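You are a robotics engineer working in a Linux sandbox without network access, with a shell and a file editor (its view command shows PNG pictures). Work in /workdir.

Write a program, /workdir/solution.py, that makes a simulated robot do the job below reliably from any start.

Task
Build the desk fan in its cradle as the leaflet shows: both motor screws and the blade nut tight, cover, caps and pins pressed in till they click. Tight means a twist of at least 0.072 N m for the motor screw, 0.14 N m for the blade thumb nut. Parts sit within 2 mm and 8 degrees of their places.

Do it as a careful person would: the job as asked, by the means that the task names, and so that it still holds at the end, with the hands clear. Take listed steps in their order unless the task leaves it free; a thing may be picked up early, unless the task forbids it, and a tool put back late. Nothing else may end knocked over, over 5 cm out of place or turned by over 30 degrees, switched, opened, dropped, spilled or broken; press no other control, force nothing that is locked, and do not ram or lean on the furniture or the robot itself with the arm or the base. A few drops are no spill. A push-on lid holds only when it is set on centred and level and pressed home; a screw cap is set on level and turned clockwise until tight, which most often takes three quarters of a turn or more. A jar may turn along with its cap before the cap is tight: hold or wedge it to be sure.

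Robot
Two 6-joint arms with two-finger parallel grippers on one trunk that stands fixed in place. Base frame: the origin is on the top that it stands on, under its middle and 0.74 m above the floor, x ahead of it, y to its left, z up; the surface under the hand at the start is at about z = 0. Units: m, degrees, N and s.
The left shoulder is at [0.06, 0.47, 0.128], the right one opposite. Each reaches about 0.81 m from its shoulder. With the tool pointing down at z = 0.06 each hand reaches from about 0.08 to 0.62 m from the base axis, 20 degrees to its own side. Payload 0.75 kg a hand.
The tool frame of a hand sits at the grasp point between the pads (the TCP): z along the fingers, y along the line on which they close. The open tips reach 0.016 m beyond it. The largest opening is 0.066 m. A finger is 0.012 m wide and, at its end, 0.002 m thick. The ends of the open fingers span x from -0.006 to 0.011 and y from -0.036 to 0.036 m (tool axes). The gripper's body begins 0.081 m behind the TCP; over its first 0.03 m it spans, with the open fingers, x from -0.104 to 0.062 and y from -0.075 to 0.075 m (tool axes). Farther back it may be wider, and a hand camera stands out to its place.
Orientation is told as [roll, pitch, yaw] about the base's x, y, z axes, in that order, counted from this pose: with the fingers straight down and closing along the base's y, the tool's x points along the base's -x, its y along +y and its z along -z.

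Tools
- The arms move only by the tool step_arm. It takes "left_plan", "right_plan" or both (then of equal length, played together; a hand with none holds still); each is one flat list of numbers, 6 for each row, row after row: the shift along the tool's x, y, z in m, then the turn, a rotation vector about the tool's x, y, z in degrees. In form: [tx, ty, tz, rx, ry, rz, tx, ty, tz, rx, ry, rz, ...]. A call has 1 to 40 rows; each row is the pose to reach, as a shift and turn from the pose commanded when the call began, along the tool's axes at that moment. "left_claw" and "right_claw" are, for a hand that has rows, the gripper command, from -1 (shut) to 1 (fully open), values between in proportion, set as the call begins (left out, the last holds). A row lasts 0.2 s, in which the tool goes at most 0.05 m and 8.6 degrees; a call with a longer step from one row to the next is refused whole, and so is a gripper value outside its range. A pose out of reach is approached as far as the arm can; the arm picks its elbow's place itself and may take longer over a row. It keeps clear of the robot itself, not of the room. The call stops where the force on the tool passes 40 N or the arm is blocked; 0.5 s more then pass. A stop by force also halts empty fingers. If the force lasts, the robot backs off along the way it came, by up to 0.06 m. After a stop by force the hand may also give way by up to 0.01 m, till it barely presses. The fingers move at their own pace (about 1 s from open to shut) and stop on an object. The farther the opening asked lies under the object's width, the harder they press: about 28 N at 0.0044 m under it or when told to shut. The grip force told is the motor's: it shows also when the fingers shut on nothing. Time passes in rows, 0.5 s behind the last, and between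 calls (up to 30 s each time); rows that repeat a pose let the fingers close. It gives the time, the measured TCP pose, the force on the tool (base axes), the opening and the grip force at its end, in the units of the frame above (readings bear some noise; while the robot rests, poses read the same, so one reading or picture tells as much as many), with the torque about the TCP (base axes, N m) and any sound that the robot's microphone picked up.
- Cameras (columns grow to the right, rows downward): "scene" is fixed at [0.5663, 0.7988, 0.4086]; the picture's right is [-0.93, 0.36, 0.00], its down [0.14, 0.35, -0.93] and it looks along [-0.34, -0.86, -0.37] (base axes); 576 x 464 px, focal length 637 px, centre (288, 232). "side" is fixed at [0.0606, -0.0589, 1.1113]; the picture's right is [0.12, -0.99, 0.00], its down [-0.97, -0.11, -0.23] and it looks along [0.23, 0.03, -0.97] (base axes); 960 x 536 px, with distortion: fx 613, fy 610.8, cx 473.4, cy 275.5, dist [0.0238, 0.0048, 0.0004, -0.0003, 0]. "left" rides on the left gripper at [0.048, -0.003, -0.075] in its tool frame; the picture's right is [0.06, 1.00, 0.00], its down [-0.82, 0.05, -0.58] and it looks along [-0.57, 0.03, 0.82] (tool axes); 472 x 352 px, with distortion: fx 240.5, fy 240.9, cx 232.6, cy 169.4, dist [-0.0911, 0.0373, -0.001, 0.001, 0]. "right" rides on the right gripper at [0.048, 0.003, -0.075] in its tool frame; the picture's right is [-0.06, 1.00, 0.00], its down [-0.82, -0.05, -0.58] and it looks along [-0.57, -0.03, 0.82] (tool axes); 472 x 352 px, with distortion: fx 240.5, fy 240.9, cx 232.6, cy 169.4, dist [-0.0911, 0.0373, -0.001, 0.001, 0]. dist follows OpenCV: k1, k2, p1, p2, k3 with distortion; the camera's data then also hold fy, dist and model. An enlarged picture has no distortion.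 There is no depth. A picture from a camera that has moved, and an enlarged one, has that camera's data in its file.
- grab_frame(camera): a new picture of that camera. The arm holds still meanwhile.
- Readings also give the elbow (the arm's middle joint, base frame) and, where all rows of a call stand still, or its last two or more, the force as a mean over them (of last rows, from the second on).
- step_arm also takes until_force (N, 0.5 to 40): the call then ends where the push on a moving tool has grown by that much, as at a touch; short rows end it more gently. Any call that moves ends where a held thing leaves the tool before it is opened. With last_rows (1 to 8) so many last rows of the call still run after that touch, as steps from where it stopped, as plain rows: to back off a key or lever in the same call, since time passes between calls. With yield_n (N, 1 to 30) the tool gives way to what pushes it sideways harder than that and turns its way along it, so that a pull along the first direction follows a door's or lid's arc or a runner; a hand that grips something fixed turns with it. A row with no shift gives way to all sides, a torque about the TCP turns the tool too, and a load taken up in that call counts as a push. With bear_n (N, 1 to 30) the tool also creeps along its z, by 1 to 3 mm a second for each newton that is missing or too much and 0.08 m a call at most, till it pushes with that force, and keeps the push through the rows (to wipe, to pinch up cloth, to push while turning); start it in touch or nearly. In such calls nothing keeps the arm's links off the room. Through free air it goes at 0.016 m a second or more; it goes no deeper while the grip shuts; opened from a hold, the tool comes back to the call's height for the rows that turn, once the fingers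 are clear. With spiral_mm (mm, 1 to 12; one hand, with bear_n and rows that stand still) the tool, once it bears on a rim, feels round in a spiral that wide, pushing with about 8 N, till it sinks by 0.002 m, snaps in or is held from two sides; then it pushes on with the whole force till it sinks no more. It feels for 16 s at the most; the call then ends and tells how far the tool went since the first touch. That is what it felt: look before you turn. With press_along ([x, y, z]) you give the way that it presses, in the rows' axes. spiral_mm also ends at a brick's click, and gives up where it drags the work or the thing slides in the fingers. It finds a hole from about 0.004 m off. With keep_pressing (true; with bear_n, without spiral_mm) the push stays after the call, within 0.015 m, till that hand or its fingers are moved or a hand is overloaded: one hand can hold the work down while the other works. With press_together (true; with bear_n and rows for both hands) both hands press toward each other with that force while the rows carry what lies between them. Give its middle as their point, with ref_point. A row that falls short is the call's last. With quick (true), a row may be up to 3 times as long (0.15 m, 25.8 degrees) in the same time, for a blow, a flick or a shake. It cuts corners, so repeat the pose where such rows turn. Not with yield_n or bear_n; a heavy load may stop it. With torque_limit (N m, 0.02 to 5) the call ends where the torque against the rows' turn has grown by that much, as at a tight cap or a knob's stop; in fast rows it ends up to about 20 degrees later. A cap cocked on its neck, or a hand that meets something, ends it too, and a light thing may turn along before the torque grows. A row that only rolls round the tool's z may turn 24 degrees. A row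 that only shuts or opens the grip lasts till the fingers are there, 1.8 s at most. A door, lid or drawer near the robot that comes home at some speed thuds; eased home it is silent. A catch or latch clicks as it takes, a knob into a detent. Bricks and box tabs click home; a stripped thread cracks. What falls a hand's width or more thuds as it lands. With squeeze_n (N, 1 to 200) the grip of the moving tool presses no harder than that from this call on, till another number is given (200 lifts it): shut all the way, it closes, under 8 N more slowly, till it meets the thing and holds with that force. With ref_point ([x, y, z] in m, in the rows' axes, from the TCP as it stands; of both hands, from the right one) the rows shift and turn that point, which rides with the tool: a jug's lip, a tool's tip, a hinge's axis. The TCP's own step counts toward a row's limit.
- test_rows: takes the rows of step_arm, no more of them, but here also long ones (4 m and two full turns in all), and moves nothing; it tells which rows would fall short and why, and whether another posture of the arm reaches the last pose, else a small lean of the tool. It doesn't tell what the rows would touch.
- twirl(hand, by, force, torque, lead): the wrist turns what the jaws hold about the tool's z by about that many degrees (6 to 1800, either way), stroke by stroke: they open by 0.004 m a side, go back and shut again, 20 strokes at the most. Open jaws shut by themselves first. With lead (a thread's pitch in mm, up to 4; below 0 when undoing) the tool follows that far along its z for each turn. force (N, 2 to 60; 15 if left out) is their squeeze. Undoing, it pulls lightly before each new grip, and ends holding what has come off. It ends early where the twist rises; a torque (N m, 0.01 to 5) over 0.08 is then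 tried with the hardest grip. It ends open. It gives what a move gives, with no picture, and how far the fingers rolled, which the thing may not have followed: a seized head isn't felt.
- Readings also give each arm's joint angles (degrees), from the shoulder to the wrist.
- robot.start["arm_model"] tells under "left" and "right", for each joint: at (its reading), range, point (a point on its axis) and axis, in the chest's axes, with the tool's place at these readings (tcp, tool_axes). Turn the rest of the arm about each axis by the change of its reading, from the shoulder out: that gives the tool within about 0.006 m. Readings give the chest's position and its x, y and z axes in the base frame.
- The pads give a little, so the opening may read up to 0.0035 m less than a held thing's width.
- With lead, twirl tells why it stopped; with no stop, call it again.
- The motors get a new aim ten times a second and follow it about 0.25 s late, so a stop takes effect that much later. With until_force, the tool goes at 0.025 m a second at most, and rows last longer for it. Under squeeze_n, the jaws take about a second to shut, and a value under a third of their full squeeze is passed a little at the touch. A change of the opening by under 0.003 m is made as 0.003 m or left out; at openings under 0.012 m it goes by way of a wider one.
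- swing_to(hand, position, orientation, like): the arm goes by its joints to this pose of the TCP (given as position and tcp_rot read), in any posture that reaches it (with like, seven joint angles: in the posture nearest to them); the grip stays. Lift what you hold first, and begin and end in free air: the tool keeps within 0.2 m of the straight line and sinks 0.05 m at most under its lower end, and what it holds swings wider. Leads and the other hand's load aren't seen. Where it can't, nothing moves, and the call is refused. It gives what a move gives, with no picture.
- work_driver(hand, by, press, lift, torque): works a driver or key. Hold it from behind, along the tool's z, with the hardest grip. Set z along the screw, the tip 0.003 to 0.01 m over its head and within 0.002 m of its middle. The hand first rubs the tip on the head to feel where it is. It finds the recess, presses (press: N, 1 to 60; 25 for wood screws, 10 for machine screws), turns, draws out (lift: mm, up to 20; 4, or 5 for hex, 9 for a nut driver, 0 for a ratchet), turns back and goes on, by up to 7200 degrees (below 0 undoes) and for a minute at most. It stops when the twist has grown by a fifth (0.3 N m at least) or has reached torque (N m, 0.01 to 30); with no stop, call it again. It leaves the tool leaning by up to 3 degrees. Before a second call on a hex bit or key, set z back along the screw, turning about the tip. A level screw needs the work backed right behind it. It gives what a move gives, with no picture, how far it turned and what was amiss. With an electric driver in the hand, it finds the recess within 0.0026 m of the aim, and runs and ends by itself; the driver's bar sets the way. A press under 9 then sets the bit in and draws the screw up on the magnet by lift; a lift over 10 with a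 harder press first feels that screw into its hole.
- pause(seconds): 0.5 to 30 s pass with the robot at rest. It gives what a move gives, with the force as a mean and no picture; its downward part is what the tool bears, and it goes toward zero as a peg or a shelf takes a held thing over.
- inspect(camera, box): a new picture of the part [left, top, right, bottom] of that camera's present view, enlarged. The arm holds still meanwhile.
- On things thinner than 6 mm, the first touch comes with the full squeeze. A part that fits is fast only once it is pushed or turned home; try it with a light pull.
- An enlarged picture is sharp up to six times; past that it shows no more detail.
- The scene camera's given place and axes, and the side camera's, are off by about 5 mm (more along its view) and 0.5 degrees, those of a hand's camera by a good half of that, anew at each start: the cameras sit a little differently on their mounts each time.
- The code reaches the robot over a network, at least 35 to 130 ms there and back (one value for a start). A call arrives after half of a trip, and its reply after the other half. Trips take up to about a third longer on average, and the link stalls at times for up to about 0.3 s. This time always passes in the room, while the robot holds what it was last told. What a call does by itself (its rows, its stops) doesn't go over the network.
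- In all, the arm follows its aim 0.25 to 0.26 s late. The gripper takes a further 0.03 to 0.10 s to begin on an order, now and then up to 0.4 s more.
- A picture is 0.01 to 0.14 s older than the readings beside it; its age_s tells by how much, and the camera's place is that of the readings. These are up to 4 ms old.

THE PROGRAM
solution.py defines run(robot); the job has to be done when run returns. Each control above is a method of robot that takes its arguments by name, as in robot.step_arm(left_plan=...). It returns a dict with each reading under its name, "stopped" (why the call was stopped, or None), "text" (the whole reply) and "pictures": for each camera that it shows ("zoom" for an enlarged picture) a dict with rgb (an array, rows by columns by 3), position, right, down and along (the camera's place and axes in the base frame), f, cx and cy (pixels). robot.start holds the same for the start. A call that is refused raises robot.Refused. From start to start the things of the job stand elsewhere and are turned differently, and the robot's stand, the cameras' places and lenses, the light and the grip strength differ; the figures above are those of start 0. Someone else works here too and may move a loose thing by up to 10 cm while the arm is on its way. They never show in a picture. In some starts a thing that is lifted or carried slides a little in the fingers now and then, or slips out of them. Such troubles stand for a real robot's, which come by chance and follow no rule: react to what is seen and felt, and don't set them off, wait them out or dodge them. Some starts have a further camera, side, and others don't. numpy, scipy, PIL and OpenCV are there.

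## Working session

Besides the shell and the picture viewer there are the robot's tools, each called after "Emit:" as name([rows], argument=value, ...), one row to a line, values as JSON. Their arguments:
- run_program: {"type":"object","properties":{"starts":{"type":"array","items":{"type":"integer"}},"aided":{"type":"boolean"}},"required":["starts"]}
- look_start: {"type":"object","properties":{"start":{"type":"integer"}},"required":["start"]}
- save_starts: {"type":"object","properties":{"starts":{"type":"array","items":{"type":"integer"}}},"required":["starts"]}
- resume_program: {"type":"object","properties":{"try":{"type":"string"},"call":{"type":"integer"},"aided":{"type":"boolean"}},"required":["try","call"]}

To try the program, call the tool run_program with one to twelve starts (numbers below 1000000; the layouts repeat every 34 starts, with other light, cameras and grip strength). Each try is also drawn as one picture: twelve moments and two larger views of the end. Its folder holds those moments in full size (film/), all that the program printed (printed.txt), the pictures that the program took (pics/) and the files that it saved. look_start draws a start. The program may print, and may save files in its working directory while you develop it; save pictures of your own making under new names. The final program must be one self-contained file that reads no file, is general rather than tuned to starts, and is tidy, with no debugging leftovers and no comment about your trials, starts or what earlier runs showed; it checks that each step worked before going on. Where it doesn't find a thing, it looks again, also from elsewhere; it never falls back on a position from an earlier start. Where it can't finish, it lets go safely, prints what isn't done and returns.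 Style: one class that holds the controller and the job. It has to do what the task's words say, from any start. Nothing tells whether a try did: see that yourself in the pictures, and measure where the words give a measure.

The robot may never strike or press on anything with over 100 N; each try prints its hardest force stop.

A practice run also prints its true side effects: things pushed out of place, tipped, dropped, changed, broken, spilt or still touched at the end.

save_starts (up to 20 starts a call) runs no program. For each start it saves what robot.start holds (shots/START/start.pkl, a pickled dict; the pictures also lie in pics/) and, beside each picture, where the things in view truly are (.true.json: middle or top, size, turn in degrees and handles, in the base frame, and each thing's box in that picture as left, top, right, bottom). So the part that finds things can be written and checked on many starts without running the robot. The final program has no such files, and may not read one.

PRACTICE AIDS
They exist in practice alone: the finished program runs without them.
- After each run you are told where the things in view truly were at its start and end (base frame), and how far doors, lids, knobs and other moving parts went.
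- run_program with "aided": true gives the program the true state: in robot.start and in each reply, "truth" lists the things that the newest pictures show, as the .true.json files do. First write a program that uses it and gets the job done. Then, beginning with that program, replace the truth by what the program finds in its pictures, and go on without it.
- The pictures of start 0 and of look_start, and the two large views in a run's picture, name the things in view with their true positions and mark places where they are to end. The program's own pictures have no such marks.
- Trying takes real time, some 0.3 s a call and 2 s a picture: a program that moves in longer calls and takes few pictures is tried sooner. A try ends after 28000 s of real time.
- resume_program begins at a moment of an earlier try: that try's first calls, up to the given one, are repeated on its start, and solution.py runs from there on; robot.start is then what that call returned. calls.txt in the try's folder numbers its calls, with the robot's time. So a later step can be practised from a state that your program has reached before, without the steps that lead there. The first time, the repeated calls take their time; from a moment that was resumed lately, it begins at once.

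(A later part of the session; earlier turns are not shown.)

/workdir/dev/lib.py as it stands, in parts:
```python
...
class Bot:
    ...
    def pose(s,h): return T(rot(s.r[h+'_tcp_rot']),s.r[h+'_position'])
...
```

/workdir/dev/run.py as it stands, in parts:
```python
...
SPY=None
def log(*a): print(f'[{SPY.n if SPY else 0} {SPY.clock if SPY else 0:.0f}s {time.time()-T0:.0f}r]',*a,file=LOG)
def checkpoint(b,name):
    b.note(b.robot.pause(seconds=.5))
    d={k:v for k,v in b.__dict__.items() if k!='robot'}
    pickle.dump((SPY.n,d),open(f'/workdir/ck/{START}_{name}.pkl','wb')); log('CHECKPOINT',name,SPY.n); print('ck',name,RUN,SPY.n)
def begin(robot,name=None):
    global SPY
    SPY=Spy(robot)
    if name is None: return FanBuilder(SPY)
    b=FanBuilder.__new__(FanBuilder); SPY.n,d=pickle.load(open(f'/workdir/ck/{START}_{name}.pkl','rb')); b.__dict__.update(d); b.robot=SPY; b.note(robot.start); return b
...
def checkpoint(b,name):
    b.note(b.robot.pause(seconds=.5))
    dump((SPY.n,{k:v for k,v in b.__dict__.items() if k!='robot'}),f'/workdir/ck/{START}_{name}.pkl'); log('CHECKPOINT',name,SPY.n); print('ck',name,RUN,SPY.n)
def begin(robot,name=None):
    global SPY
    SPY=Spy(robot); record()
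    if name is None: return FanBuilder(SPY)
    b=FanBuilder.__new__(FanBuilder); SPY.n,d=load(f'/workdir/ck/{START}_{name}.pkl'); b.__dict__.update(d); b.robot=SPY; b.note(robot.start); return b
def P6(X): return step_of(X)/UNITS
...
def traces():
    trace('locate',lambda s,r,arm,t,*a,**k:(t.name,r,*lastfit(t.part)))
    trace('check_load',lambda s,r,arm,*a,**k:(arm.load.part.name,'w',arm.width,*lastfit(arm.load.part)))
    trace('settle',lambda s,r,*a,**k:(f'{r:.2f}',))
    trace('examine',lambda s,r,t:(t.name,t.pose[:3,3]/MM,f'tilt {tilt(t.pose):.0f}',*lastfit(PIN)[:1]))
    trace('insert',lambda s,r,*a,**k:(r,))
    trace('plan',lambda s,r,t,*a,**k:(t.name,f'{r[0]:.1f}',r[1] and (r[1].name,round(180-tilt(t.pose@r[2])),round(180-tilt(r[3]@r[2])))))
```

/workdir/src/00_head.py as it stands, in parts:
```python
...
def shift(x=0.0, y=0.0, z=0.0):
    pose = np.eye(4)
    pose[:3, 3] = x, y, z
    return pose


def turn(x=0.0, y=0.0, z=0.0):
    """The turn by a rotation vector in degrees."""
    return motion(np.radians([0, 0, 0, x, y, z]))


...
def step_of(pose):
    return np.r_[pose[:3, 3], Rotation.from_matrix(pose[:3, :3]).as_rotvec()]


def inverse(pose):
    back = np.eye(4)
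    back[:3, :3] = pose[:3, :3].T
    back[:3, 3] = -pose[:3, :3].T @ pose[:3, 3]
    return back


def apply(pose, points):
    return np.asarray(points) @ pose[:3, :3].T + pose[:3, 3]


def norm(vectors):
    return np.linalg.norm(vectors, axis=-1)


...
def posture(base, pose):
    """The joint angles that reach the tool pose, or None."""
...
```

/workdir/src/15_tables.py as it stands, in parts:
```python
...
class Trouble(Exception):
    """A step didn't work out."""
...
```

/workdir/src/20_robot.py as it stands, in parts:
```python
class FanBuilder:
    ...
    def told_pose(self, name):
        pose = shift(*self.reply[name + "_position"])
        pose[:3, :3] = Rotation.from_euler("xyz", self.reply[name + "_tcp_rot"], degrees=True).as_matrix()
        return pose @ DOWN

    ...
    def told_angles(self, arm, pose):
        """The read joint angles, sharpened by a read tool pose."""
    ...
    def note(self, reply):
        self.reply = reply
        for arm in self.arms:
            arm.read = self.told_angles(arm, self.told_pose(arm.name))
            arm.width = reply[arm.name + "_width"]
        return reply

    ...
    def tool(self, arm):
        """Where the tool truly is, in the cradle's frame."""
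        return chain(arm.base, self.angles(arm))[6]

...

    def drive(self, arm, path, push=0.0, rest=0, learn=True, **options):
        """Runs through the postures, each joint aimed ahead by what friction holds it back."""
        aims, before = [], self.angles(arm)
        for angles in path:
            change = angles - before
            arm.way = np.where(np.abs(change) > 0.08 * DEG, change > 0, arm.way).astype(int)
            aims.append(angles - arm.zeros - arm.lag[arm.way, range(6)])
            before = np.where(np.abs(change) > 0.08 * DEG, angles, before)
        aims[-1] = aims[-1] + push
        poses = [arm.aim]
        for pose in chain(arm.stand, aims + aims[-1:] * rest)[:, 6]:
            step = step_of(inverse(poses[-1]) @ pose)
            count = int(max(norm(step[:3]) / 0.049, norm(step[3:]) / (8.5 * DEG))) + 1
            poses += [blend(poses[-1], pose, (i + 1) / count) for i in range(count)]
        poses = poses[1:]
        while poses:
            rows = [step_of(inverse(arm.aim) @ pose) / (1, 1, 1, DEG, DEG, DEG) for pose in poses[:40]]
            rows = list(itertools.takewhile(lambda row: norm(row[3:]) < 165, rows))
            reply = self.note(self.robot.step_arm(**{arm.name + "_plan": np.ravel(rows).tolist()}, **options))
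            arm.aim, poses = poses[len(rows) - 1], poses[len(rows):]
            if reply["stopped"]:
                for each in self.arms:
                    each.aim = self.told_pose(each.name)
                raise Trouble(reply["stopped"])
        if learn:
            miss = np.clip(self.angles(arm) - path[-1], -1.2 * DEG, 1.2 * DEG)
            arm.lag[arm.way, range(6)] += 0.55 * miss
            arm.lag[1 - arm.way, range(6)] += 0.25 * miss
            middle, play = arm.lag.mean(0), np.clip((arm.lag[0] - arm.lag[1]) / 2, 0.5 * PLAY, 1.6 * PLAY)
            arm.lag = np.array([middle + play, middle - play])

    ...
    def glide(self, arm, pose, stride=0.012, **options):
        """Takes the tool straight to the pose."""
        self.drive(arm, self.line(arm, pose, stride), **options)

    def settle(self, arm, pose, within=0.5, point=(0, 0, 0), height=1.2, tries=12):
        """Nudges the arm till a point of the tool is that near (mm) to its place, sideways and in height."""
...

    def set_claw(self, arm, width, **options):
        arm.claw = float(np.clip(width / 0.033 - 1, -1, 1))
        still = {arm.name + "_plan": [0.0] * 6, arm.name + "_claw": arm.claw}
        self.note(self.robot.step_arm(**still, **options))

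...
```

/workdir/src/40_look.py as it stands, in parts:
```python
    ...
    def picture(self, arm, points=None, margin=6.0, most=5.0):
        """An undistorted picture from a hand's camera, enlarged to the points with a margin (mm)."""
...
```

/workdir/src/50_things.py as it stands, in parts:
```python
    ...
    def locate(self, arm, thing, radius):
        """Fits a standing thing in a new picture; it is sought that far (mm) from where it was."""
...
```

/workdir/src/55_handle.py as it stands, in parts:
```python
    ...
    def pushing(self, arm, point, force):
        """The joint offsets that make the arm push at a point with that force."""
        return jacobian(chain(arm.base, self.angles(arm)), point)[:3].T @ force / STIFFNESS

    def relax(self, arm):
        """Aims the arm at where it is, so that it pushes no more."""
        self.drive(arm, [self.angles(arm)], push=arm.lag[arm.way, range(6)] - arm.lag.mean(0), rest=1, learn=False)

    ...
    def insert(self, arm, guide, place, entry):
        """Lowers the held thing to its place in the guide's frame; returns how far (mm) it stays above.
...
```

View /workdir/v/a.png

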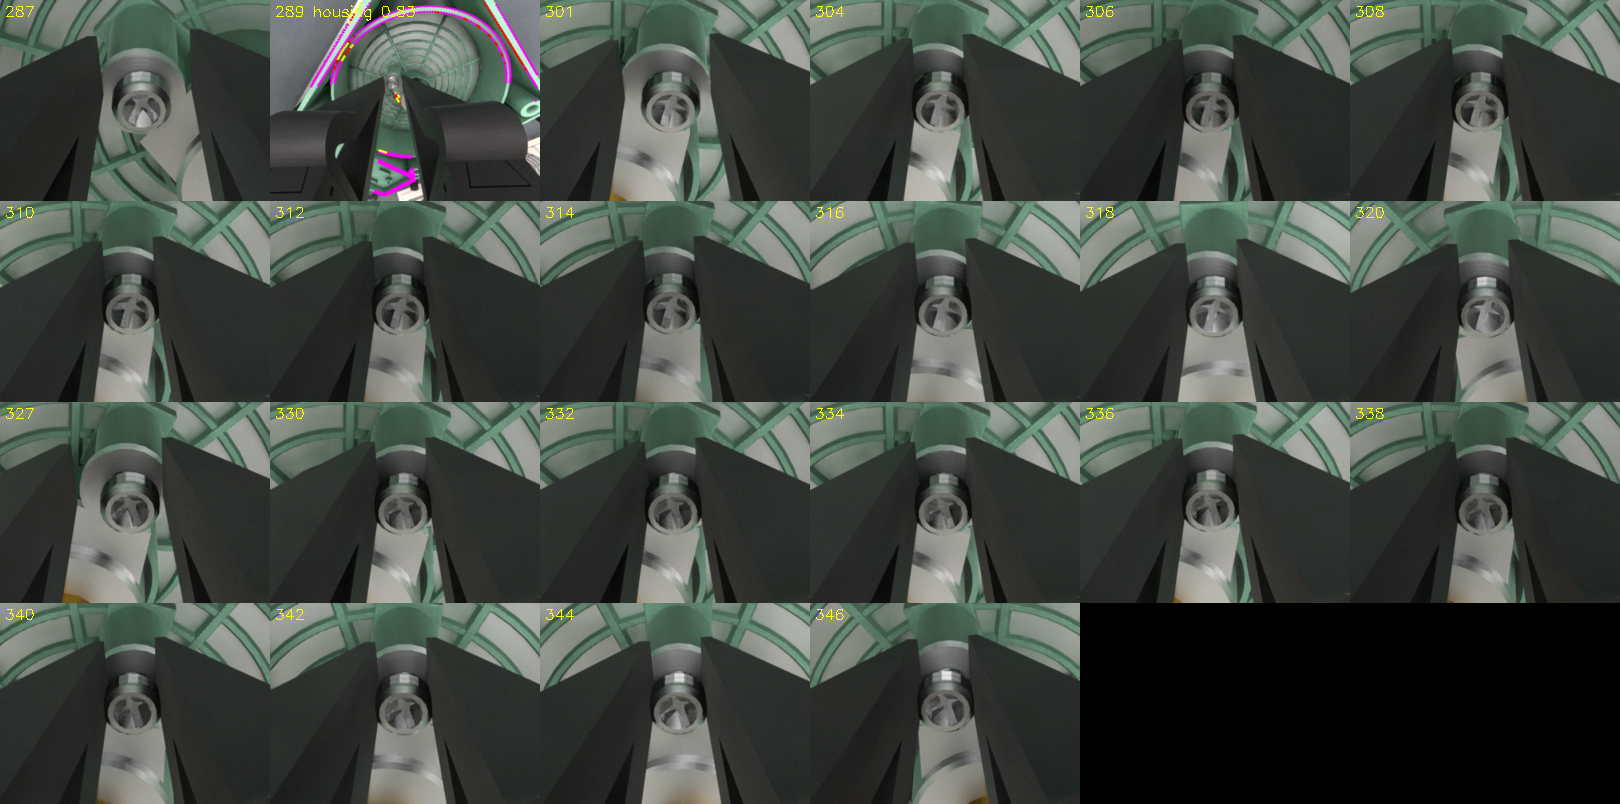

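```bash
cd /workdir && cat > solution.py <<'E'
import sys; sys.path.insert(0,'/workdir/dev')
from run import *
@guarded
def run(robot):
    b=begin(robot,'turned'); traces()
    H,M=b.the(HOUSING),b.the(MOTOR)
    arm=b.right
    def at(z,yaw): return H.pose@shift(-.026,.029,.0244+z*MM)@turn(z=yaw)@DOWN@shift(z=-.016)
    pts=[apply(H.pose,(-.026,.029,.028))]
    def tr():
        b.picture(arm,pts,10); return [(t['centre'][2],t['yaw']) for t in sys.modules['run'].SPY.truth if 'screw' in t['name'] and t['centre'][0]<.4][0]
    z=1.0
    b.glide(arm,at(8,-45),.003,rest=1); b.locate(arm,H,2)
    b.glide(arm,at(8,30),.036,rest=1); b.settle(arm,at(8,30),.4,(0,0,.016))
    for k in range(9):
        b.glide(arm,at(z,35),.003 if k==0 else .036,rest=1); b.settle(arm,at(z,35),.7,(0,0,.016),.6,3); log(P6(inverse(at(0,35))@b.tool(arm))[:3],tr())
        b.set_claw(arm,0); w=arm.width
        q=posture(arm.base,at(z,35)); out=[]
        for d in (20,40,60,80):
            b.drive(arm,[q+(0,0,0,0,0,d*DEG)],rest=2,learn=False)
            out.append('%.2f %.2f %d |'%(np.degrees(b.told_angles(arm,arm.aim)[5]-arm.read[5]),b.reply['right_wrist_torque'][2],tr()[1]))
        log(k,*out)
        b.set_claw(arm,.0135)
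E
```

```text
(no output)
```

Emit:
resume_program(try="018_start5", call=286, aided=true)

```text
start 5: the program ran to its end; ended at 614 s after 131 calls; force stops 0; side effects: df motor is still touched; picture: runs/020_start5/film.png
truly, at the start (base frame, m): desk fan housing middle [0.185, 0.204, 0.024], turned 61.0 degrees; eared motor middle [0.203, -0.015, 0.023], turned 95.0 degrees; fan rotor middle [0.533, -0.358, 0.005], turned 110.0 degrees; battery pack middle [0.549, 0.274, 0.009], turned 50.0 degrees; speed board middle [0.397, -0.226, 0.014], turned -54.0 degrees; front guard middle [0.136, -0.197, 0.014], turned -141.0 degrees; motor screw middle [0.45, 0.055, 0.03], turned 0.0 degrees; motor screw middle [0.45, 0.015, 0.03], turned 0.0 degrees; push pin middle [0.272, -0.04, 0.013], turned -72.0 degrees; push pin middle [0.318, -0.262, 0.005], turned -94.0 degrees; push pin middle [0.453, -0.278, 0.005], turned 177.0 degrees; push pin middle [0.327, -0.295, 0.005], turned -84.0 degrees; blade thumb nut middle [0.446, 0.133, 0.007], turned 83.0 degrees; battery cover middle [0.208, -0.532, 0.01], turned -120.0 degrees; speed wheel cap middle [0.359, -0.491, 0.007], turned -148.0 degrees; hub cap middle [0.348, -0.405, 0.005], turned -113.0 degrees
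truly, at the end (base frame, m): desk fan housing middle [0.317, -0.045, 0.032], turned 0.0 degrees; eared motor middle [0.317, -0.016, 0.034], turned -1.0 degrees; fan rotor middle [0.533, -0.358, 0.005], turned 110.0 degrees; battery pack middle [0.549, 0.274, 0.009], turned 50.0 degrees; speed board middle [0.397, -0.226, 0.014], turned -54.0 degrees; front guard middle [0.136, -0.197, 0.014], turned -141.0 degrees; motor screw middle [0.291, -0.016, 0.028], turned -125.0 degrees; motor screw middle [0.45, 0.015, 0.03], turned 0.0 degrees; push pin middle [0.137, -0.046, 0.005], turned -89.0 degrees; push pin middle [0.318, -0.262, 0.005], turned -94.0 degrees; push pin middle [0.453, -0.278, 0.005], turned 177.0 degrees; push pin middle [0.327, -0.295, 0.005], turned -84.0 degrees; blade thumb nut middle [0.446, 0.133, 0.007], turned 83.0 degrees; battery cover middle [0.208, -0.532, 0.01], turned -120.0 degrees; speed wheel cap middle [0.359, -0.491, 0.007], turned -148.0 degrees; hub cap middle [0.348, -0.405, 0.005], turned -113.0 degrees
```

```bash
/workdir/dev/lg | grep -v settle
```

```text
[288 488s 2r] locate housing 0 True share 0.81 n 499 moved [ 1.26 -0.81 -0.21  0.19 -0.23  0.01]
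[294 497s 5r] [-0.16  0.31 -1.16] (0.03, -174.0)
[303 504s 13r] 0 0.18 0.07 166 | 0.28 0.07 147 | 0.27 0.11 127 | 0.70 0.15 107 |
[309 511s 19r] [-0.73  0.09 -1.11] (0.029, 107.0)
[318 518s 28r] 1 0.49 0.07 87 | 0.38 0.06 67 | 0.42 0.11 48 | 0.52 0.17 28 |
[324 525s 34r] [ 0.01 -1.25 -1.06] (0.029, 28.0)
[333 532s 42r] 2 0.26 0.07 8 | 0.26 0.10 -12 | 0.43 0.04 -32 | 0.35 0.10 -52 |
[339 540s 48r] [ 0.03  3.36 -0.94] (0.029, -24.0)
[348 548s 56r] 3 0.14 0.02 -44 | 0.36 0.03 -64 | 0.31 0.06 -84 | 0.41 0.08 -104 |
[354 554s 62r] [-1.42 -2.19 -1.03] (0.029, -96.0)
[363 562s 70r] 4 0.40 0.09 -114 | 0.50 0.05 -134 | 0.61 0.00 -154 | 0.51 0.07 -174 |
[366 566s 72r] [ 0.46  0.43 -1.08] (0.029, -174.0)
[375 574s 81r] 5 0.23 0.16 166 | 0.18 0.07 147 | 0.23 0.08 127 | 0.55 0.09 108 |
[381 581s 84r] [-0.75 -0.82 -1.06] (0.029, 109.0)
[390 588s 93r] 6 0.20 0.03 90 | 0.32 0.07 70 | 0.17 0.04 50 | 0.25 0.07 30 |
[394 593s 97r] [-0.16 -0.63 -0.98] (0.029, 32.0)
[403 600s 105r] 7 0.46 0.04 13 | 0.49 0.06 -7 | 0.43 0.02 -27 | 0.22 0.07 -47 |
[407 605s 109r] [-0.37 -0.46 -1.03] (0.028, -47.0)
[416 613s 118r] 8 0.21 0.06 -65 | 0.26 -0.08 -85 | -0.02 0.04 -105 | 0.01 0.05 -125 |
```

```bash
cd /workdir && python3 - <<'E'
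s=open('src/20_robot.py').read()
s=s.replace('''    def set_claw(''','''    def roll(self, arm, angle, stride=23, rest=0):
        """Turns the last joint alone, clockwise as seen from behind; returns how far it trails (degrees)."""
        steps = np.linspace(0, angle, int(abs(angle) / stride) + 2)[1:].tolist() + [angle] * rest
        self.send(arm, [arm.aim @ turn(z=step) for step in steps])
        return np.degrees(self.told_angles(arm, arm.aim)[5] - arm.read[5])

    def set_claw(''')
a=s.index("        poses = poses[1:]\n        while poses:"); b=s.index("        if learn:")
s=s[:a]+"        self.send(arm, poses[1:], **options)\n"+s[b:]
s=s.replace('''    def drive(self''','''    def send(self, arm, poses, **options):
        """Commands the poses, given as the robot reads them, one to a row."""
        while poses:
            rows = [step_of(inverse(arm.aim) @ pose) / (1, 1, 1, DEG, DEG, DEG) for pose in poses[:40]]
            rows = list(itertools.takewhile(lambda row: norm(row[3:]) < 165, rows))
            reply = self.note(self.robot.step_arm(**{arm.name + "_plan": np.ravel(rows).tolist()}, **options))
            arm.aim, poses = poses[len(rows) - 1], poses[len(rows):]
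            if reply["stopped"]:
                for each in self.arms:
                    each.aim = self.told_pose(each.name)
                raise Trouble(reply["stopped"])

    def drive(self''')
open('src/20_robot.py','w').write(s)
E
cat > solution.py <<'E'
import sys; sys.path.insert(0,'/workdir/dev')
from run import *
@guarded
def run(robot):
    b=begin(robot,'turned'); traces()
    H,M=b.the(HOUSING),b.the(MOTOR)
    arm=b.right
    def at(z,yaw): return H.pose@shift(-.026,.029,.0244+z*MM)@turn(z=yaw)@DOWN@shift(z=-.016)
    pts=[apply(H.pose,(-.026,.029,.028))]
    def tr():
        b.picture(arm,pts,10); return [(t['centre'][2],t['yaw']) for t in sys.modules['run'].SPY.truth if 'screw' in t['name'] and t['centre'][0]<.4][0]
    z=0.8; b.set_claw(arm,.015)
    b.glide(arm,at(8,-45),.003,rest=1); b.locate(arm,H,2)
    b.glide(arm,at(8,35),.036,rest=1); b.settle(arm,at(8,35),.4,(0,0,.016))
    b.glide(arm,at(z,35),.003,rest=1); b.settle(arm,at(z,35),.7,(0,0,.016),.5,3); b.relax(arm)
    for k in range(15):
        if k==9: checkpoint(b,'nearly')
        o=P6(inverse(at(0,35))@b.tool(arm))[:3]
        b.set_claw(arm,0); out=[]
        for d in ((80,) if k<9 else (10,)*8):
            lag=b.roll(arm,d,rest=1); out.append('%.2f %.2f %d |'%(lag,b.reply['right_wrist_torque'][2],tr()[1]))
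        log(k,o,*out)
        b.set_claw(arm,.015); b.roll(arm,-80)
E
```

```text
(no output)
```

Emit:
resume_program(try="018_start5", call=286, aided=true)

```text
start 5: the program ran to its end; ended at 613 s after 168 calls; force stops 0; side effects: none; picture: runs/021_start5/film.png
truly, at the start (base frame, m): desk fan housing middle [0.185, 0.204, 0.024], turned 61.0 degrees; eared motor middle [0.203, -0.015, 0.023], turned 95.0 degrees; fan rotor middle [0.533, -0.358, 0.005], turned 110.0 degrees; battery pack middle [0.549, 0.274, 0.009], turned 50.0 degrees; speed board middle [0.397, -0.226, 0.014], turned -54.0 degrees; front guard middle [0.136, -0.197, 0.014], turned -141.0 degrees; motor screw middle [0.45, 0.055, 0.03], turned 0.0 degrees; motor screw middle [0.45, 0.015, 0.03], turned 0.0 degrees; push pin middle [0.272, -0.04, 0.013], turned -72.0 degrees; push pin middle [0.318, -0.262, 0.005], turned -94.0 degrees; push pin middle [0.453, -0.278, 0.005], turned 177.0 degrees; push pin middle [0.327, -0.295, 0.005], turned -84.0 degrees; blade thumb nut middle [0.446, 0.133, 0.007], turned 83.0 degrees; battery cover middle [0.208, -0.532, 0.01], turned -120.0 degrees; speed wheel cap middle [0.359, -0.491, 0.007], turned -148.0 degrees; hub cap middle [0.348, -0.405, 0.005], turned -113.0 degrees
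truly, at the end (base frame, m): desk fan housing middle [0.317, -0.045, 0.032], turned 0.0 degrees; eared motor middle [0.317, -0.017, 0.034], turned -2.0 degrees; fan rotor middle [0.533, -0.358, 0.005], turned 110.0 degrees; battery pack middle [0.549, 0.274, 0.009], turned 50.0 degrees; speed board middle [0.397, -0.226, 0.014], turned -54.0 degrees; front guard middle [0.136, -0.197, 0.014], turned -141.0 degrees; motor screw middle [0.291, -0.016, 0.027], turned -80.0 degrees; motor screw middle [0.45, 0.015, 0.03], turned 0.0 degrees; push pin middle [0.137, -0.046, 0.005], turned -89.0 degrees; push pin middle [0.318, -0.262, 0.005], turned -94.0 degrees; push pin middle [0.453, -0.278, 0.005], turned 177.0 degrees; push pin middle [0.327, -0.295, 0.005], turned -84.0 degrees; blade thumb nut middle [0.446, 0.133, 0.007], turned 83.0 degrees; battery cover middle [0.208, -0.532, 0.01], turned -120.0 degrees; speed wheel cap middle [0.359, -0.491, 0.007], turned -148.0 degrees; hub cap middle [0.348, -0.405, 0.005], turned -113.0 degrees
ck nearly 021_start5 340
```

```bash
/workdir/dev/lg | grep -v settle
```

```text
[289 489s 3r] locate housing 0 True share 0.79 n 479 moved [ 0.99 -0.83 -0.33  0.15 -0.21 -0.02]
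[297 499s 8r] 0 [-0.32  0.17 -1.11] 0.26 0.03 107 |
[302 504s 12r] 1 [-0.   -0.19 -1.92] 0.17 -0.03 27 |
[307 509s 14r] 2 [-0.35  0.71 -2.06] 0.19 0.01 -53 |
[312 514s 17r] 3 [-0.26  0.02 -1.84] 0.26 0.07 -132 |
[317 520s 19r] 4 [-0.17  0.44 -2.03] 0.02 0.07 149 |
[322 525s 22r] 5 [ 0.39 -0.21 -1.9 ] 0.34 0.07 70 |
[327 530s 25r] 6 [-0.39  0.25 -2.14] 0.03 0.06 -10 |
[332 535s 28r] 7 [ 0.04 -0.07 -2.52] 0.31 0.07 -89 |
[337 540s 31r] 8 [-0.7   0.17 -2.76] 0.23 0.01 -168 |
[340 543s 32r] CHECKPOINT nearly 340
[357 552s 45r] 9 [ 0.12 -0.41 -3.09] 0.14 0.11 -177 | 0.33 0.05 173 | 0.10 0.08 163 | 0.52 0.06 153 | 0.33 0.08 143 | 0.08 0.03 132 | 0.45 0.07 123 | 0.35 0.04 113 |
[376 564s 62r] 10 [-0.7  -0.05 -2.97] 0.13 0.12 104 | 0.05 0.02 94 | 0.28 0.08 84 | 0.25 0.07 74 | 0.11 0.09 64 | 0.14 0.09 54 | 0.21 0.03 44 | 0.36 0.05 34 |
[395 576s 80r] 11 [-0.99  0.24 -2.87] 0.29 0.06 25 | 0.38 0.07 15 | 0.25 0.08 5 | 0.39 0.03 -5 | 0.16 0.05 -16 | 0.36 0.03 -25 | 0.48 0.07 -35 | 0.21 0.11 -45 |
[414 587s 98r] 12 [-0.14 -0.9  -2.55] 0.48 0.12 -54 | 0.28 0.04 -64 | 0.68 0.10 -67 | 0.47 0.07 -68 | 0.76 0.07 -74 | 0.35 0.12 -78 | 0.36 0.11 -79 | 0.40 0.10 -79 |
[433 599s 116r] 13 [-0.02 -0.18 -2.54] 0.43 0.09 -79 | 0.29 0.11 -80 | 0.47 0.10 -80 | 0.20 0.02 -80 | 0.18 0.04 -80 | -0.09 -0.06 -79 | 0.37 0.07 -77 | 0.52 0.08 -77 |
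[452 611s 134r] 14 [-1.14 -1.01 -3.16] 0.51 0.10 -78 | 0.34 0.04 -78 | 0.51 0.13 -79 | 0.52 0.11 -79 | 0.56 0.11 -79 | 0.74 0.13 -80 | 0.55 0.14 -80 | -0.18 -0.04 -80 |
```

```bash
cd /workdir && cat > solution.py <<'E'
import sys; sys.path.insert(0,'/workdir/dev')
from run import *
@guarded
def run(robot):
    b=begin(robot,'nearly'); traces()
    H,M=b.the(HOUSING),b.the(MOTOR)
    arm=b.right
    def at(z,yaw): return H.pose@shift(-.026,.029,.0244+z*MM)@turn(z=yaw)@DOWN@shift(z=-.016)
    pts=[apply(H.pose,(-.026,.029,.028))]
    def tr():
        b.picture(arm,pts,10); return [(t['centre'][2],t['yaw']) for t in sys.modules['run'].SPY.truth if 'screw' in t['name'] and t['centre'][0]<.4][0]
    for rep in range(2):
        L=np.array([(b.roll(arm,5,rest=1),b.reply['right_wrist_torque'][2]) for _ in range(16)]); log('air +',L.mean(0),L.std(0))
        L=np.array([(b.roll(arm,-5,rest=1),b.reply['right_wrist_torque'][2]) for _ in range(16)]); log('air -',L.mean(0),L.std(0))
    b.glide(arm,at(0,35),.002,rest=2,learn=False,push=b.pushing(arm,pts[0],(0,0,-1.5)))
    for k in range(7):
        o=P6(inverse(at(0,35))@b.tool(arm))[:3]
        b.set_claw(arm,0); out=[]
        for d in ((80,) if k<3 else (8,)*10):
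            lag=b.roll(arm,d,rest=1); out.append('%.2f %.2f %d |'%(lag,b.reply['right_wrist_torque'][2],tr()[1]))
        log(k,o,arm.width,*out)
        b.set_claw(arm,.015); b.roll(arm,-80)
E
```

```text
(no output)
```

Emit:
resume_program(try="021_start5", call=340, aided=true)

```text
start 5: the program ran to its end; ended at 654 s after 132 calls; force stops 0; side effects: df motor is still touched; picture: runs/022_start5/film.png
truly, at the start (base frame, m): desk fan housing middle [0.185, 0.204, 0.024], turned 61.0 degrees; eared motor middle [0.203, -0.015, 0.023], turned 95.0 degrees; fan rotor middle [0.533, -0.358, 0.005], turned 110.0 degrees; battery pack middle [0.549, 0.274, 0.009], turned 50.0 degrees; speed board middle [0.397, -0.226, 0.014], turned -54.0 degrees; front guard middle [0.136, -0.197, 0.014], turned -141.0 degrees; motor screw middle [0.45, 0.055, 0.03], turned 0.0 degrees; motor screw middle [0.45, 0.015, 0.03], turned 0.0 degrees; push pin middle [0.272, -0.04, 0.013], turned -72.0 degrees; push pin middle [0.318, -0.262, 0.005], turned -94.0 degrees; push pin middle [0.453, -0.278, 0.005], turned 177.0 degrees; push pin middle [0.327, -0.295, 0.005], turned -84.0 degrees; blade thumb nut middle [0.446, 0.133, 0.007], turned 83.0 degrees; battery cover middle [0.208, -0.532, 0.01], turned -120.0 degrees; speed wheel cap middle [0.359, -0.491, 0.007], turned -148.0 degrees; hub cap middle [0.348, -0.405, 0.005], turned -113.0 degrees
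truly, at the end (base frame, m): desk fan housing middle [0.318, -0.044, 0.032], turned 0.0 degrees; eared motor middle [0.318, -0.016, 0.034], turned -1.0 degrees; fan rotor middle [0.533, -0.358, 0.005], turned 110.0 degrees; battery pack middle [0.549, 0.274, 0.009], turned 50.0 degrees; speed board middle [0.397, -0.226, 0.014], turned -54.0 degrees; front guard middle [0.136, -0.197, 0.014], turned -141.0 degrees; motor screw middle [0.292, -0.015, 0.027], turned -107.0 degrees; motor screw middle [0.45, 0.015, 0.03], turned 0.0 degrees; push pin middle [0.137, -0.046, 0.005], turned -89.0 degrees; push pin middle [0.453, -0.278, 0.005], turned 177.0 degrees; push pin middle [0.327, -0.295, 0.005], turned -84.0 degrees; blade thumb nut middle [0.446, 0.133, 0.007], turned 83.0 degrees; battery cover middle [0.208, -0.532, 0.01], turned -120.0 degrees; speed wheel cap middle [0.359, -0.491, 0.007], turned -148.0 degrees; hub cap middle [0.348, -0.405, 0.005], turned -113.0 degrees; electric cross screwdriver middle [0.312, 0.379, 0.159], turned 0.0 degrees
Traceback (most recent call last):
  File "/workdir/dev/run.py", line 88, in run
    try: fn(robot)
  File "solution.py", line 20, in run
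    lag=b.roll(arm,d,rest=1); out.append('%.2f %.2f %d |'%(lag,b.reply['right_wrist_torque'][2],tr()[1]))
  File "fan", line 624, in roll
    self.send(arm, [arm.aim @ turn(z=step) for step in steps])
  File "fan", line 566, in send
    raise Trouble(reply["stopped"])
run.Trouble: stopped in row 2 (right hand): the held thing left the tool; the commanded pose is now the measured one
```

```bash
/workdir/dev/lg | grep -v settle
```

```text
[356 558s 52r] air + [0.28 0.06] [0.11 0.02]
[372 574s 56r] air - [-0.39 -0.05] [0.11 0.03]
[388 590s 60r] air + [0.17 0.04] [0.08 0.02]
[404 605s 65r] air - [-0.32 -0.05] [0.13 0.04]
[408 609s 69r] 0 [ 0.55 -1.05 -1.05] 0.008 0.33 0.10 116 |
[413 614s 74r] 1 [-1.07 -3.15 -1.11] 0.008 0.45 0.11 38 |
[418 619s 78r] 2 [-1.41 -3.   -0.93] 0.008 0.34 0.06 -41 |
[441 633s 93r] 3 [-1.86 -2.48 -1.2 ] 0.008 0.55 0.12 -47 | 0.54 0.04 -55 | 0.34 0.11 -64 | 0.44 0.17 -71 | 0.61 0.13 -78 | 0.45 0.12 -86 | 0.55 0.12 -92 | 0.46 0.11 -96 | 0.65 0.13 -97 | 0.55 0.08 -99 |
[464 646s 104r] 4 [-2.51 -2.55 -0.93] 0.0076 0.19 0.08 -99 | 0.35 0.04 -100 | 0.55 0.12 -100 | 0.81 0.16 -101 | 0.48 0.09 -103 | 0.81 0.21 -104 | 0.64 0.18 -105 | 0.59 0.14 -106 | 0.32 0.12 -106 | 0.37 0.11 -107 |
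[472 654s 109r] STOPPED step_arm stopped in row 2 (right hand): the held thing left the tool; the commanded pose is now the measured one
[472 654s 109r] Traceback (most recent call last):
  File "/workdir/dev/run.py", line 88, in run
    try: fn(robot)
  File "solution.py", line 20, in run
    lag=b.roll(arm,d,rest=1); out.append('%.2f %.2f %d |'%(lag,b.reply['right_wrist_torque'][2],tr()[1]))
  File "fan", line 624, in roll
    self.send(arm, [arm.aim @ turn(z=step) for step in steps])
  File "fan", line 566, in send
    raise Trouble(reply["stopped"])
run.Trouble: stopped in row 2 (right hand): the held thing left the tool; the commanded pose is now the measured one
```

```bash
cd /workdir && cat > solution.py <<'E'
import sys; sys.path.insert(0,'/workdir/dev')
from run import *
@guarded
def run(robot):
    b=begin(robot,'nearly'); traces()
    H,M=b.the(HOUSING),b.the(MOTOR)
    arm=b.right
    def at(z,yaw): return H.pose@shift(-.026,.029,.0244+z*MM)@turn(z=yaw)@DOWN@shift(-.0005,0,-.016)
    pts=[apply(H.pose,(-.026,.029,.028))]
    def tr():
        b.picture(arm,pts,10); return [(t['centre'][2],t['yaw']) for t in sys.modules['run'].SPY.truth if 'screw' in t['name'] and t['centre'][0]<.4][0]
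    b.locate(arm,H,2); D=[]
    for k in range(8):
        if k==3: checkpoint(b,'seat')
        b.settle(arm,at(1.5,30),.6,(0,0,.016),.4,6)
        o=P6(inverse(at(0,30))@b.tool(arm))[:3]
        b.set_claw(arm,0); out=[]
        for d in ((80,) if k<3 else (3,)*20):
            lag=b.roll(arm,d,rest=0); T=[b.reply['right_wrist_torque'][2]]
            out.append((k,lag,np.mean(T),tr()[1]))
        D+=out; A=np.array(out)
        log(k,o,arm.width,b.reply['right_finger_force'],'yaw',A[:,3].astype(int),'\n   lag',A[:,1],'\n   T',A[:,2])
        b.set_claw(arm,.015); b.roll(arm,-80 if k<3 else -60)
    checkpoint(b,'stalled')
E
```

```text
(no output)
```

Emit:
resume_program(try="021_start5", call=340, aided=true)

```text
start 5: the program ran to its end; ended at 684 s after 256 calls; force stops 0; side effects: none; picture: runs/023_start5/film.png
truly, at the start (base frame, m): desk fan housing middle [0.185, 0.204, 0.024], turned 61.0 degrees; eared motor middle [0.203, -0.015, 0.023], turned 95.0 degrees; fan rotor middle [0.533, -0.358, 0.005], turned 110.0 degrees; battery pack middle [0.549, 0.274, 0.009], turned 50.0 degrees; speed board middle [0.397, -0.226, 0.014], turned -54.0 degrees; front guard middle [0.136, -0.197, 0.014], turned -141.0 degrees; motor screw middle [0.45, 0.055, 0.03], turned 0.0 degrees; motor screw middle [0.45, 0.015, 0.03], turned 0.0 degrees; push pin middle [0.272, -0.04, 0.013], turned -72.0 degrees; push pin middle [0.318, -0.262, 0.005], turned -94.0 degrees; push pin middle [0.453, -0.278, 0.005], turned 177.0 degrees; push pin middle [0.327, -0.295, 0.005], turned -84.0 degrees; blade thumb nut middle [0.446, 0.133, 0.007], turned 83.0 degrees; battery cover middle [0.208, -0.532, 0.01], turned -120.0 degrees;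 speed wheel cap middle [0.359, -0.491, 0.007], turned -148.0 degrees; hub cap middle [0.348, -0.405, 0.005], turned -113.0 degrees
truly, at the end (base frame, m): desk fan housing middle [0.318, -0.045, 0.032], turned 0.0 degrees; eared motor middle [0.318, -0.017, 0.034], turned -3.0 degrees; fan rotor middle [0.533, -0.358, 0.005], turned 110.0 degrees; battery pack middle [0.549, 0.274, 0.009], turned 50.0 degrees; speed board middle [0.397, -0.226, 0.014], turned -54.0 degrees; front guard middle [0.136, -0.197, 0.014], turned -141.0 degrees; motor screw middle [0.292, -0.016, 0.027], turned -101.0 degrees; motor screw middle [0.45, 0.015, 0.03], turned 0.0 degrees; push pin middle [0.137, -0.046, 0.005], turned -89.0 degrees; push pin middle [0.318, -0.262, 0.005], turned -94.0 degrees; push pin middle [0.453, -0.278, 0.005], turned 177.0 degrees; push pin middle [0.327, -0.295, 0.005], turned -84.0 degrees; blade thumb nut middle [0.446, 0.133, 0.007], turned 83.0 degrees; battery cover middle [0.208, -0.532, 0.01], turned -120.0 degrees; speed wheel cap middle [0.359, -0.491, 0.007], turned -148.0 degrees; hub cap middle [0.348, -0.405, 0.005], turned -113.0 degrees
ck seat 023_start5 370
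ck stalled 023_start5 596
```

```bash
/workdir/dev/lg | grep -v settle
```

```text
[341 543s 0r] locate housing 0 True share 0.94 n 574 moved [ 0.25  0.02 -0.06  0.03  0.03  0.06]
[350 552s 4r] 0 [ 1.09 -1.06 -1.33] 0.008 33.2 yaw [116] 
   lag [0.21] 
   T [0.08]
[361 562s 8r] 1 [-0.06  0.24 -2.15] 0.0076 32.9 yaw [37] 
   lag [0.24] 
   T [0.07]
[367 568s 10r] 2 [ 0.32 -0.04 -1.2 ] 0.0076 32.6 yaw [-42] 
   lag [0.33] 
   T [0.09]
[370 572s 11r] CHECKPOINT seat 370
[412 590s 25r] 3 [-0.09 -0.32 -1.27] 0.0076 32.9 yaw [-45 -47 -50 -53 -56 -59 -62 -65 -68 -69 -70 -71 -73 -75 -78 -80 -83 -86 -87 -88] 
   lag [0.26 0.48 0.6  0.4  0.53 0.63 0.62 0.73 0.57 0.77 0.86 0.71 0.63 0.86 0.79 0.79 0.97 0.74 0.93 0.91] 
   T [0.   0.08 0.09 0.08 0.09 0.08 0.12 0.13 0.11 0.17 0.11 0.15 0.1  0.19 0.15 0.14 0.14 0.14 0.14 0.11]
[457 613s 41r] 4 [-0.58 -0.09 -1.23] 0.0057 32.7 yaw [-88 -88 -88 -88 -88 -88 -88 -89 -89 -89 -89 -89 -89 -88 -88 -88 -88 -88 -87 -86] 
   lag [ 0.58  0.69  0.76  0.79  0.79  0.35  0.93  0.78  0.54  0.5   0.69  0.37 -0.03  0.46  0.07  0.27 -0.04  0.2   0.52 -0.28] 
   T [ 0.06  0.13  0.15  0.12  0.16  0.08  0.16  0.11  0.13  0.16  0.13  0.08 -0.04  0.06  0.06  0.07 -0.03  0.11  0.07 -0.11]
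[502 635s 58r] 5 [ 0.43 -0.08 -1.29] 0.008 33.2 yaw [ -86  -87  -87  -88  -88  -88  -91  -93  -96  -97  -98  -98  -99 -100 -100 -101 -101 -102 -102 -103] 
   lag [0.61 0.6  0.73 0.73 0.92 0.76 0.5  0.49 0.69 0.7  0.92 0.82 0.75 0.71 0.48 0.59 0.44 0.68 0.71 0.76] 
   T [0.06 0.12 0.09 0.11 0.11 0.14 0.1  0.19 0.16 0.14 0.12 0.12 0.09 0.13 0.09 0.07 0.05 0.06 0.06 0.09]
[548 658s 77r] 6 [ 0.14 -0.15 -1.81] 0.0072 33.2 yaw [-102 -102 -102 -102 -102 -102 -102 -102 -102 -103 -103 -103 -103 -103 -103 -103 -103 -103 -103 -103] 
   lag [0.54 0.65 0.32 0.51 0.41 0.96 0.78 0.98 1.1  0.53 0.58 0.59 0.54 0.26 0.52 0.8  0.48 0.37 0.53 0.48] 
   T [0.09 0.09 0.04 0.1  0.05 0.12 0.16 0.16 0.13 0.17 0.1  0.1  0.12 0.07 0.08 0.09 0.08 0.05 0.11 0.03]
[593 680s 93r] 7 [-0.34  0.06 -1.82] 0.0068 33.3 yaw [-102 -102 -102 -101 -101 -101 -102 -102 -102 -102 -102 -102 -102 -101 -101 -102 -101 -101 -101 -101] 
   lag [0.3  0.45 0.28 0.34 0.42 0.48 0.7  0.69 0.84 0.64 0.49 0.37 0.46 0.25 0.57 0.57 0.43 0.45 0.17 0.18] 
   T [0.08 0.1  0.04 0.07 0.07 0.15 0.16 0.14 0.12 0.14 0.12 0.07 0.07 0.05 0.14 0.08 0.07 0.11 0.02 0.06]
[596 684s 94r] CHECKPOINT stalled 596
```

```bash
cd /workdir && cat > solution.py <<'E'
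import sys; sys.path.insert(0,'/workdir/dev')
from run import *
@guarded
def run(robot):
    b=begin(robot,'seat'); traces()
    H,M=b.the(HOUSING),b.the(MOTOR)
    arm=b.right
    def at(z,yaw): return H.pose@shift(-.026,.029,.0244+z*MM)@turn(z=yaw)@DOWN@shift(-.003,0,-.016)
    pts=[apply(H.pose,(-.026,.029,.028))]
    def tr():
        b.picture(arm,pts,10); return [(t['centre'][2],t['yaw']) for t in sys.modules['run'].SPY.truth if 'screw' in t['name'] and t['centre'][0]<.4][0]
    b.locate(arm,H,2); D=[]
    for k in range(10):
        y=8+(k*7)%15
        b.glide(arm,at(1.3,y),.03,rest=1); b.settle(arm,at(1.3,y),.6,FINGER_ENDS,.4,6)
        o=P6(inverse(at(0,y))@b.tool(arm))[:3]
        b.set_claw(arm,0); out=[]
        for d in (4,)*6:
            lag=b.roll(arm,d,rest=1); T=[b.reply['right_wrist_torque'][2]]
            out.append((k,lag,np.mean(T),tr()[1],arm.width*1000))
        D+=out; A=np.array(out)
        log(k,o,A[:,4],'yaw',A[:,3].astype(int),'lag',A[:,1],'T',A[:,2])
        b.set_claw(arm,.015)
    checkpoint(b,'stalled')
E
```

```text
(no output)
```

Emit:
resume_program(try="023_start5", call=370, aided=true)

```text
start 5: the program ran to its end; ended at 702 s after 184 calls; force stops 0; side effects: none; picture: runs/024_start5/film.png
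truly, at the start (base frame, m): desk fan housing middle [0.185, 0.204, 0.024], turned 61.0 degrees; eared motor middle [0.203, -0.015, 0.023], turned 95.0 degrees; fan rotor middle [0.533, -0.358, 0.005], turned 110.0 degrees; battery pack middle [0.549, 0.274, 0.009], turned 50.0 degrees; speed board middle [0.397, -0.226, 0.014], turned -54.0 degrees; front guard middle [0.136, -0.197, 0.014], turned -141.0 degrees; motor screw middle [0.45, 0.055, 0.03], turned 0.0 degrees; motor screw middle [0.45, 0.015, 0.03], turned 0.0 degrees; push pin middle [0.272, -0.04, 0.013], turned -72.0 degrees; push pin middle [0.318, -0.262, 0.005], turned -94.0 degrees; push pin middle [0.453, -0.278, 0.005], turned 177.0 degrees; push pin middle [0.327, -0.295, 0.005], turned -84.0 degrees; blade thumb nut middle [0.446, 0.133, 0.007], turned 83.0 degrees; battery cover middle [0.208, -0.532, 0.01], turned -120.0 degrees; speed wheel cap middle [0.359, -0.491, 0.007], turned -148.0 degrees; hub cap middle [0.348, -0.405, 0.005], turned -113.0 degrees
truly, at the end (base frame, m): desk fan housing middle [0.317, -0.045, 0.032], turned 0.0 degrees; eared motor middle [0.317, -0.016, 0.034], turned -3.0 degrees; fan rotor middle [0.533, -0.358, 0.005], turned 110.0 degrees; battery pack middle [0.549, 0.274, 0.009], turned 50.0 degrees; speed board middle [0.397, -0.226, 0.014], turned -54.0 degrees; front guard middle [0.136, -0.197, 0.014], turned -141.0 degrees; motor screw middle [0.291, -0.016, 0.027], turned -102.0 degrees; motor screw middle [0.45, 0.015, 0.03], turned 0.0 degrees; push pin middle [0.137, -0.046, 0.005], turned -89.0 degrees; push pin middle [0.318, -0.262, 0.005], turned -94.0 degrees; push pin middle [0.453, -0.278, 0.005], turned 177.0 degrees; push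 pin middle [0.327, -0.295, 0.005], turned -84.0 degrees; blade thumb nut middle [0.446, 0.133, 0.007], turned 83.0 degrees; battery cover middle [0.208, -0.532, 0.01], turned -120.0 degrees; speed wheel cap middle [0.359, -0.491, 0.007], turned -148.0 degrees; hub cap middle [0.348, -0.405, 0.005], turned -113.0 degrees
ck stalled 024_start5 554
```

```bash
/workdir/dev/lg | grep -v settle
```

```text
[371 572s 9r] locate housing 0 True share 0.95 n 601 moved [-0.08  0.18  0.13  0.04  0.14  0.09]
[391 586s 18r] 0 [ 1.04  0.11 -1.02] [7.6 7.6 7.6 7.6 7.6 8. ] yaw [-46 -50 -54 -58 -62 -65] lag [0.22 0.23 0.24 0.35 0.37 0.25] T [ 0.04  0.07  0.07  0.08 -0.01  0.06]
[409 599s 24r] 1 [ 0.41 -0.11 -1.5 ] [7.2 7.2 7.2 7.2 7.2 7.2] yaw [-66 -66 -66 -66 -68 -71] lag [0.35 0.44 0.23 0.54 0.73 0.91] T [0.09 0.06 0.06 0.09 0.06 0.17]
[427 613s 31r] 2 [ 0.48  0.3  -1.15] [8. 8. 8. 8. 8. 8.] yaw [-71 -72 -72 -72 -74 -76] lag [0.67 0.74 0.6  0.51 0.46 0.46] T [0.15 0.15 0.09 0.14 0.14 0.1 ]
[443 623s 38r] 3 [ 0.37  0.23 -1.3 ] [7.6 7.6 7.6 7.2 7.2 7.2] yaw [-76 -76 -77 -77 -77 -77] lag [0.53 0.41 0.34 0.42 0.36 0.21] T [0.08 0.1  0.1  0.12 0.09 0.03]
[462 637s 45r] 4 [-0.18  0.24 -1.04] [7.6 7.6 7.6 7.2 7.2 7.2] yaw [-77 -77 -78 -78 -79 -79] lag [0.42 0.35 0.53 0.44 0.37 0.49] T [0.13 0.02 0.12 0.08 0.1  0.06]
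[480 649s 52r] 5 [ 0.07  0.23 -0.94] [8.  8.  7.6 8.  8.  8. ] yaw [-79 -79 -79 -80 -80 -81] lag [0.45 0.49 0.47 0.4  0.57 0.6 ] T [0.1  0.15 0.14 0.1  0.11 0.13]
[501 665s 62r] 6 [ 0.86  0.97 -0.99] [8.  8.  7.6 7.6 7.6 8. ] yaw [-83 -87 -90 -93 -95 -96] lag [0.6  0.7  0.58 0.69 0.81 0.65] T [0.04 0.08 0.03 0.08 0.11 0.09]
[516 674s 69r] 7 [-0.53  0.22 -1.41] [7.2 7.6 7.2 8.  8.  7.6] yaw [-96 -96 -96 -96 -97 -97] lag [0.6  0.55 0.38 0.57 0.66 0.68] T [0.07 0.05 0.07 0.12 0.06 0.06]
[537 690s 79r] 8 [ 0.35 -0.4  -0.89] [7.6 8.  8.  8.  7.6 8. ] yaw [ -96  -97  -98  -99 -100 -101] lag [0.54 0.38 0.51 0.65 0.65 0.49] T [0.07 0.05 0.07 0.1  0.08 0.1 ]
[552 700s 86r] 9 [-0.17 -0.04 -1.01] [7.2 7.2 7.2 7.2 8.  8. ] yaw [-102 -102 -102 -102 -102 -102] lag [0.65 0.6  0.61 0.36 0.49 0.49] T [0.11 0.1  0.08 0.04 0.03 0.05]
[554 702s 87r] CHECKPOINT stalled 554
```

```bash
cd /workdir && sed -i 's/def roll(self, arm, angle, stride=23, rest=0):/def roll(self, arm, angle, stride=23, rest=0, **options):/; s/self.send(arm, \[arm.aim @ turn(z=step) for step in steps\])/self.send(arm, [arm.aim @ turn(z=step) for step in steps], **options)/' src/20_robot.py && cat > solution.py <<'E'
import sys; sys.path.insert(0,'/workdir/dev')
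from run import *
@guarded
def run(robot):
    b=begin(robot,'seat'); traces()
    H,M=b.the(HOUSING),b.the(MOTOR)
    arm=b.right
    def at(z,yaw): return H.pose@shift(-.026,.029,.0244+z*MM)@turn(z=yaw)@DOWN@shift(-.001,0,-.016)
    pts=[apply(H.pose,(-.026,.029,.028))]
    def tr():
        b.picture(arm,pts,10); return [(t['centre'][2],t['yaw']) for t in sys.modules['run'].SPY.truth if 'screw' in t['name'] and t['centre'][0]<.4][0]
    b.locate(arm,H,2); D=[]
    for k,lim in enumerate((.02,.03,.04,.05,.06,.07,.08,.09,.1,.1,.11,.12,.13,.14,.16,.2)):
        y=12+(k*7)%15
        b.glide(arm,at(1.2,y),.03,rest=1); b.settle(arm,at(1.2,y),.6,FINGER_ENDS,.4,6)
        o=P6(inverse(at(0,y))@b.tool(arm))[:3]; y0=tr()[1]
        b.set_claw(arm,0); q=arm.read[5]; st=None
        try: b.roll(arm,40,2,torque_limit=lim)
        except Trouble as e: st=str(e)[:30]
        log(lim,o,arm.width,'screw',y0,tr()[1],'rolled %.1f'%np.degrees(arm.read[5]-q),st,b.reply['right_wrist_torque'][2])
        b.set_claw(arm,.015)
E
```

```text
(no output)
```

Emit:
resume_program(try="023_start5", call=370, aided=true)

```text
start 5: the program ran to its end; ended at 787 s after 144 calls; force stops 0; side effects: none; picture: runs/025_start5/film.png
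truly, at the start (base frame, m): desk fan housing middle [0.185, 0.204, 0.024], turned 61.0 degrees; eared motor middle [0.203, -0.015, 0.023], turned 95.0 degrees; fan rotor middle [0.533, -0.358, 0.005], turned 110.0 degrees; battery pack middle [0.549, 0.274, 0.009], turned 50.0 degrees; speed board middle [0.397, -0.226, 0.014], turned -54.0 degrees; front guard middle [0.136, -0.197, 0.014], turned -141.0 degrees; motor screw middle [0.45, 0.055, 0.03], turned 0.0 degrees; motor screw middle [0.45, 0.015, 0.03], turned 0.0 degrees; push pin middle [0.272, -0.04, 0.013], turned -72.0 degrees; push pin middle [0.318, -0.262, 0.005], turned -94.0 degrees; push pin middle [0.453, -0.278, 0.005], turned 177.0 degrees; push pin middle [0.327, -0.295, 0.005], turned -84.0 degrees; blade thumb nut middle [0.446, 0.133, 0.007], turned 83.0 degrees; battery cover middle [0.208, -0.532, 0.01], turned -120.0 degrees; speed wheel cap middle [0.359, -0.491, 0.007], turned -148.0 degrees; hub cap middle [0.348, -0.405, 0.005], turned -113.0 degrees
truly, at the end (base frame, m): desk fan housing middle [0.317, -0.045, 0.032], turned 0.0 degrees; eared motor middle [0.316, -0.017, 0.034], turned -3.0 degrees; fan rotor middle [0.533, -0.358, 0.005], turned 110.0 degrees; battery pack middle [0.549, 0.274, 0.009], turned 50.0 degrees; speed board middle [0.397, -0.226, 0.014], turned -54.0 degrees; front guard middle [0.136, -0.197, 0.014], turned -141.0 degrees; motor screw middle [0.291, -0.016, 0.027], turned -121.0 degrees; motor screw middle [0.45, 0.015, 0.03], turned 0.0 degrees; push pin middle [0.137, -0.046, 0.005], turned -89.0 degrees; push pin middle [0.318, -0.262, 0.005], turned -94.0 degrees; push pin middle [0.453, -0.278, 0.005], turned 177.0 degrees; push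 pin middle [0.327, -0.295, 0.005], turned -84.0 degrees; blade thumb nut middle [0.446, 0.133, 0.007], turned 83.0 degrees; battery cover middle [0.208, -0.532, 0.01], turned -120.0 degrees; speed wheel cap middle [0.359, -0.491, 0.007], turned -148.0 degrees; hub cap middle [0.348, -0.405, 0.005], turned -113.0 degrees
```

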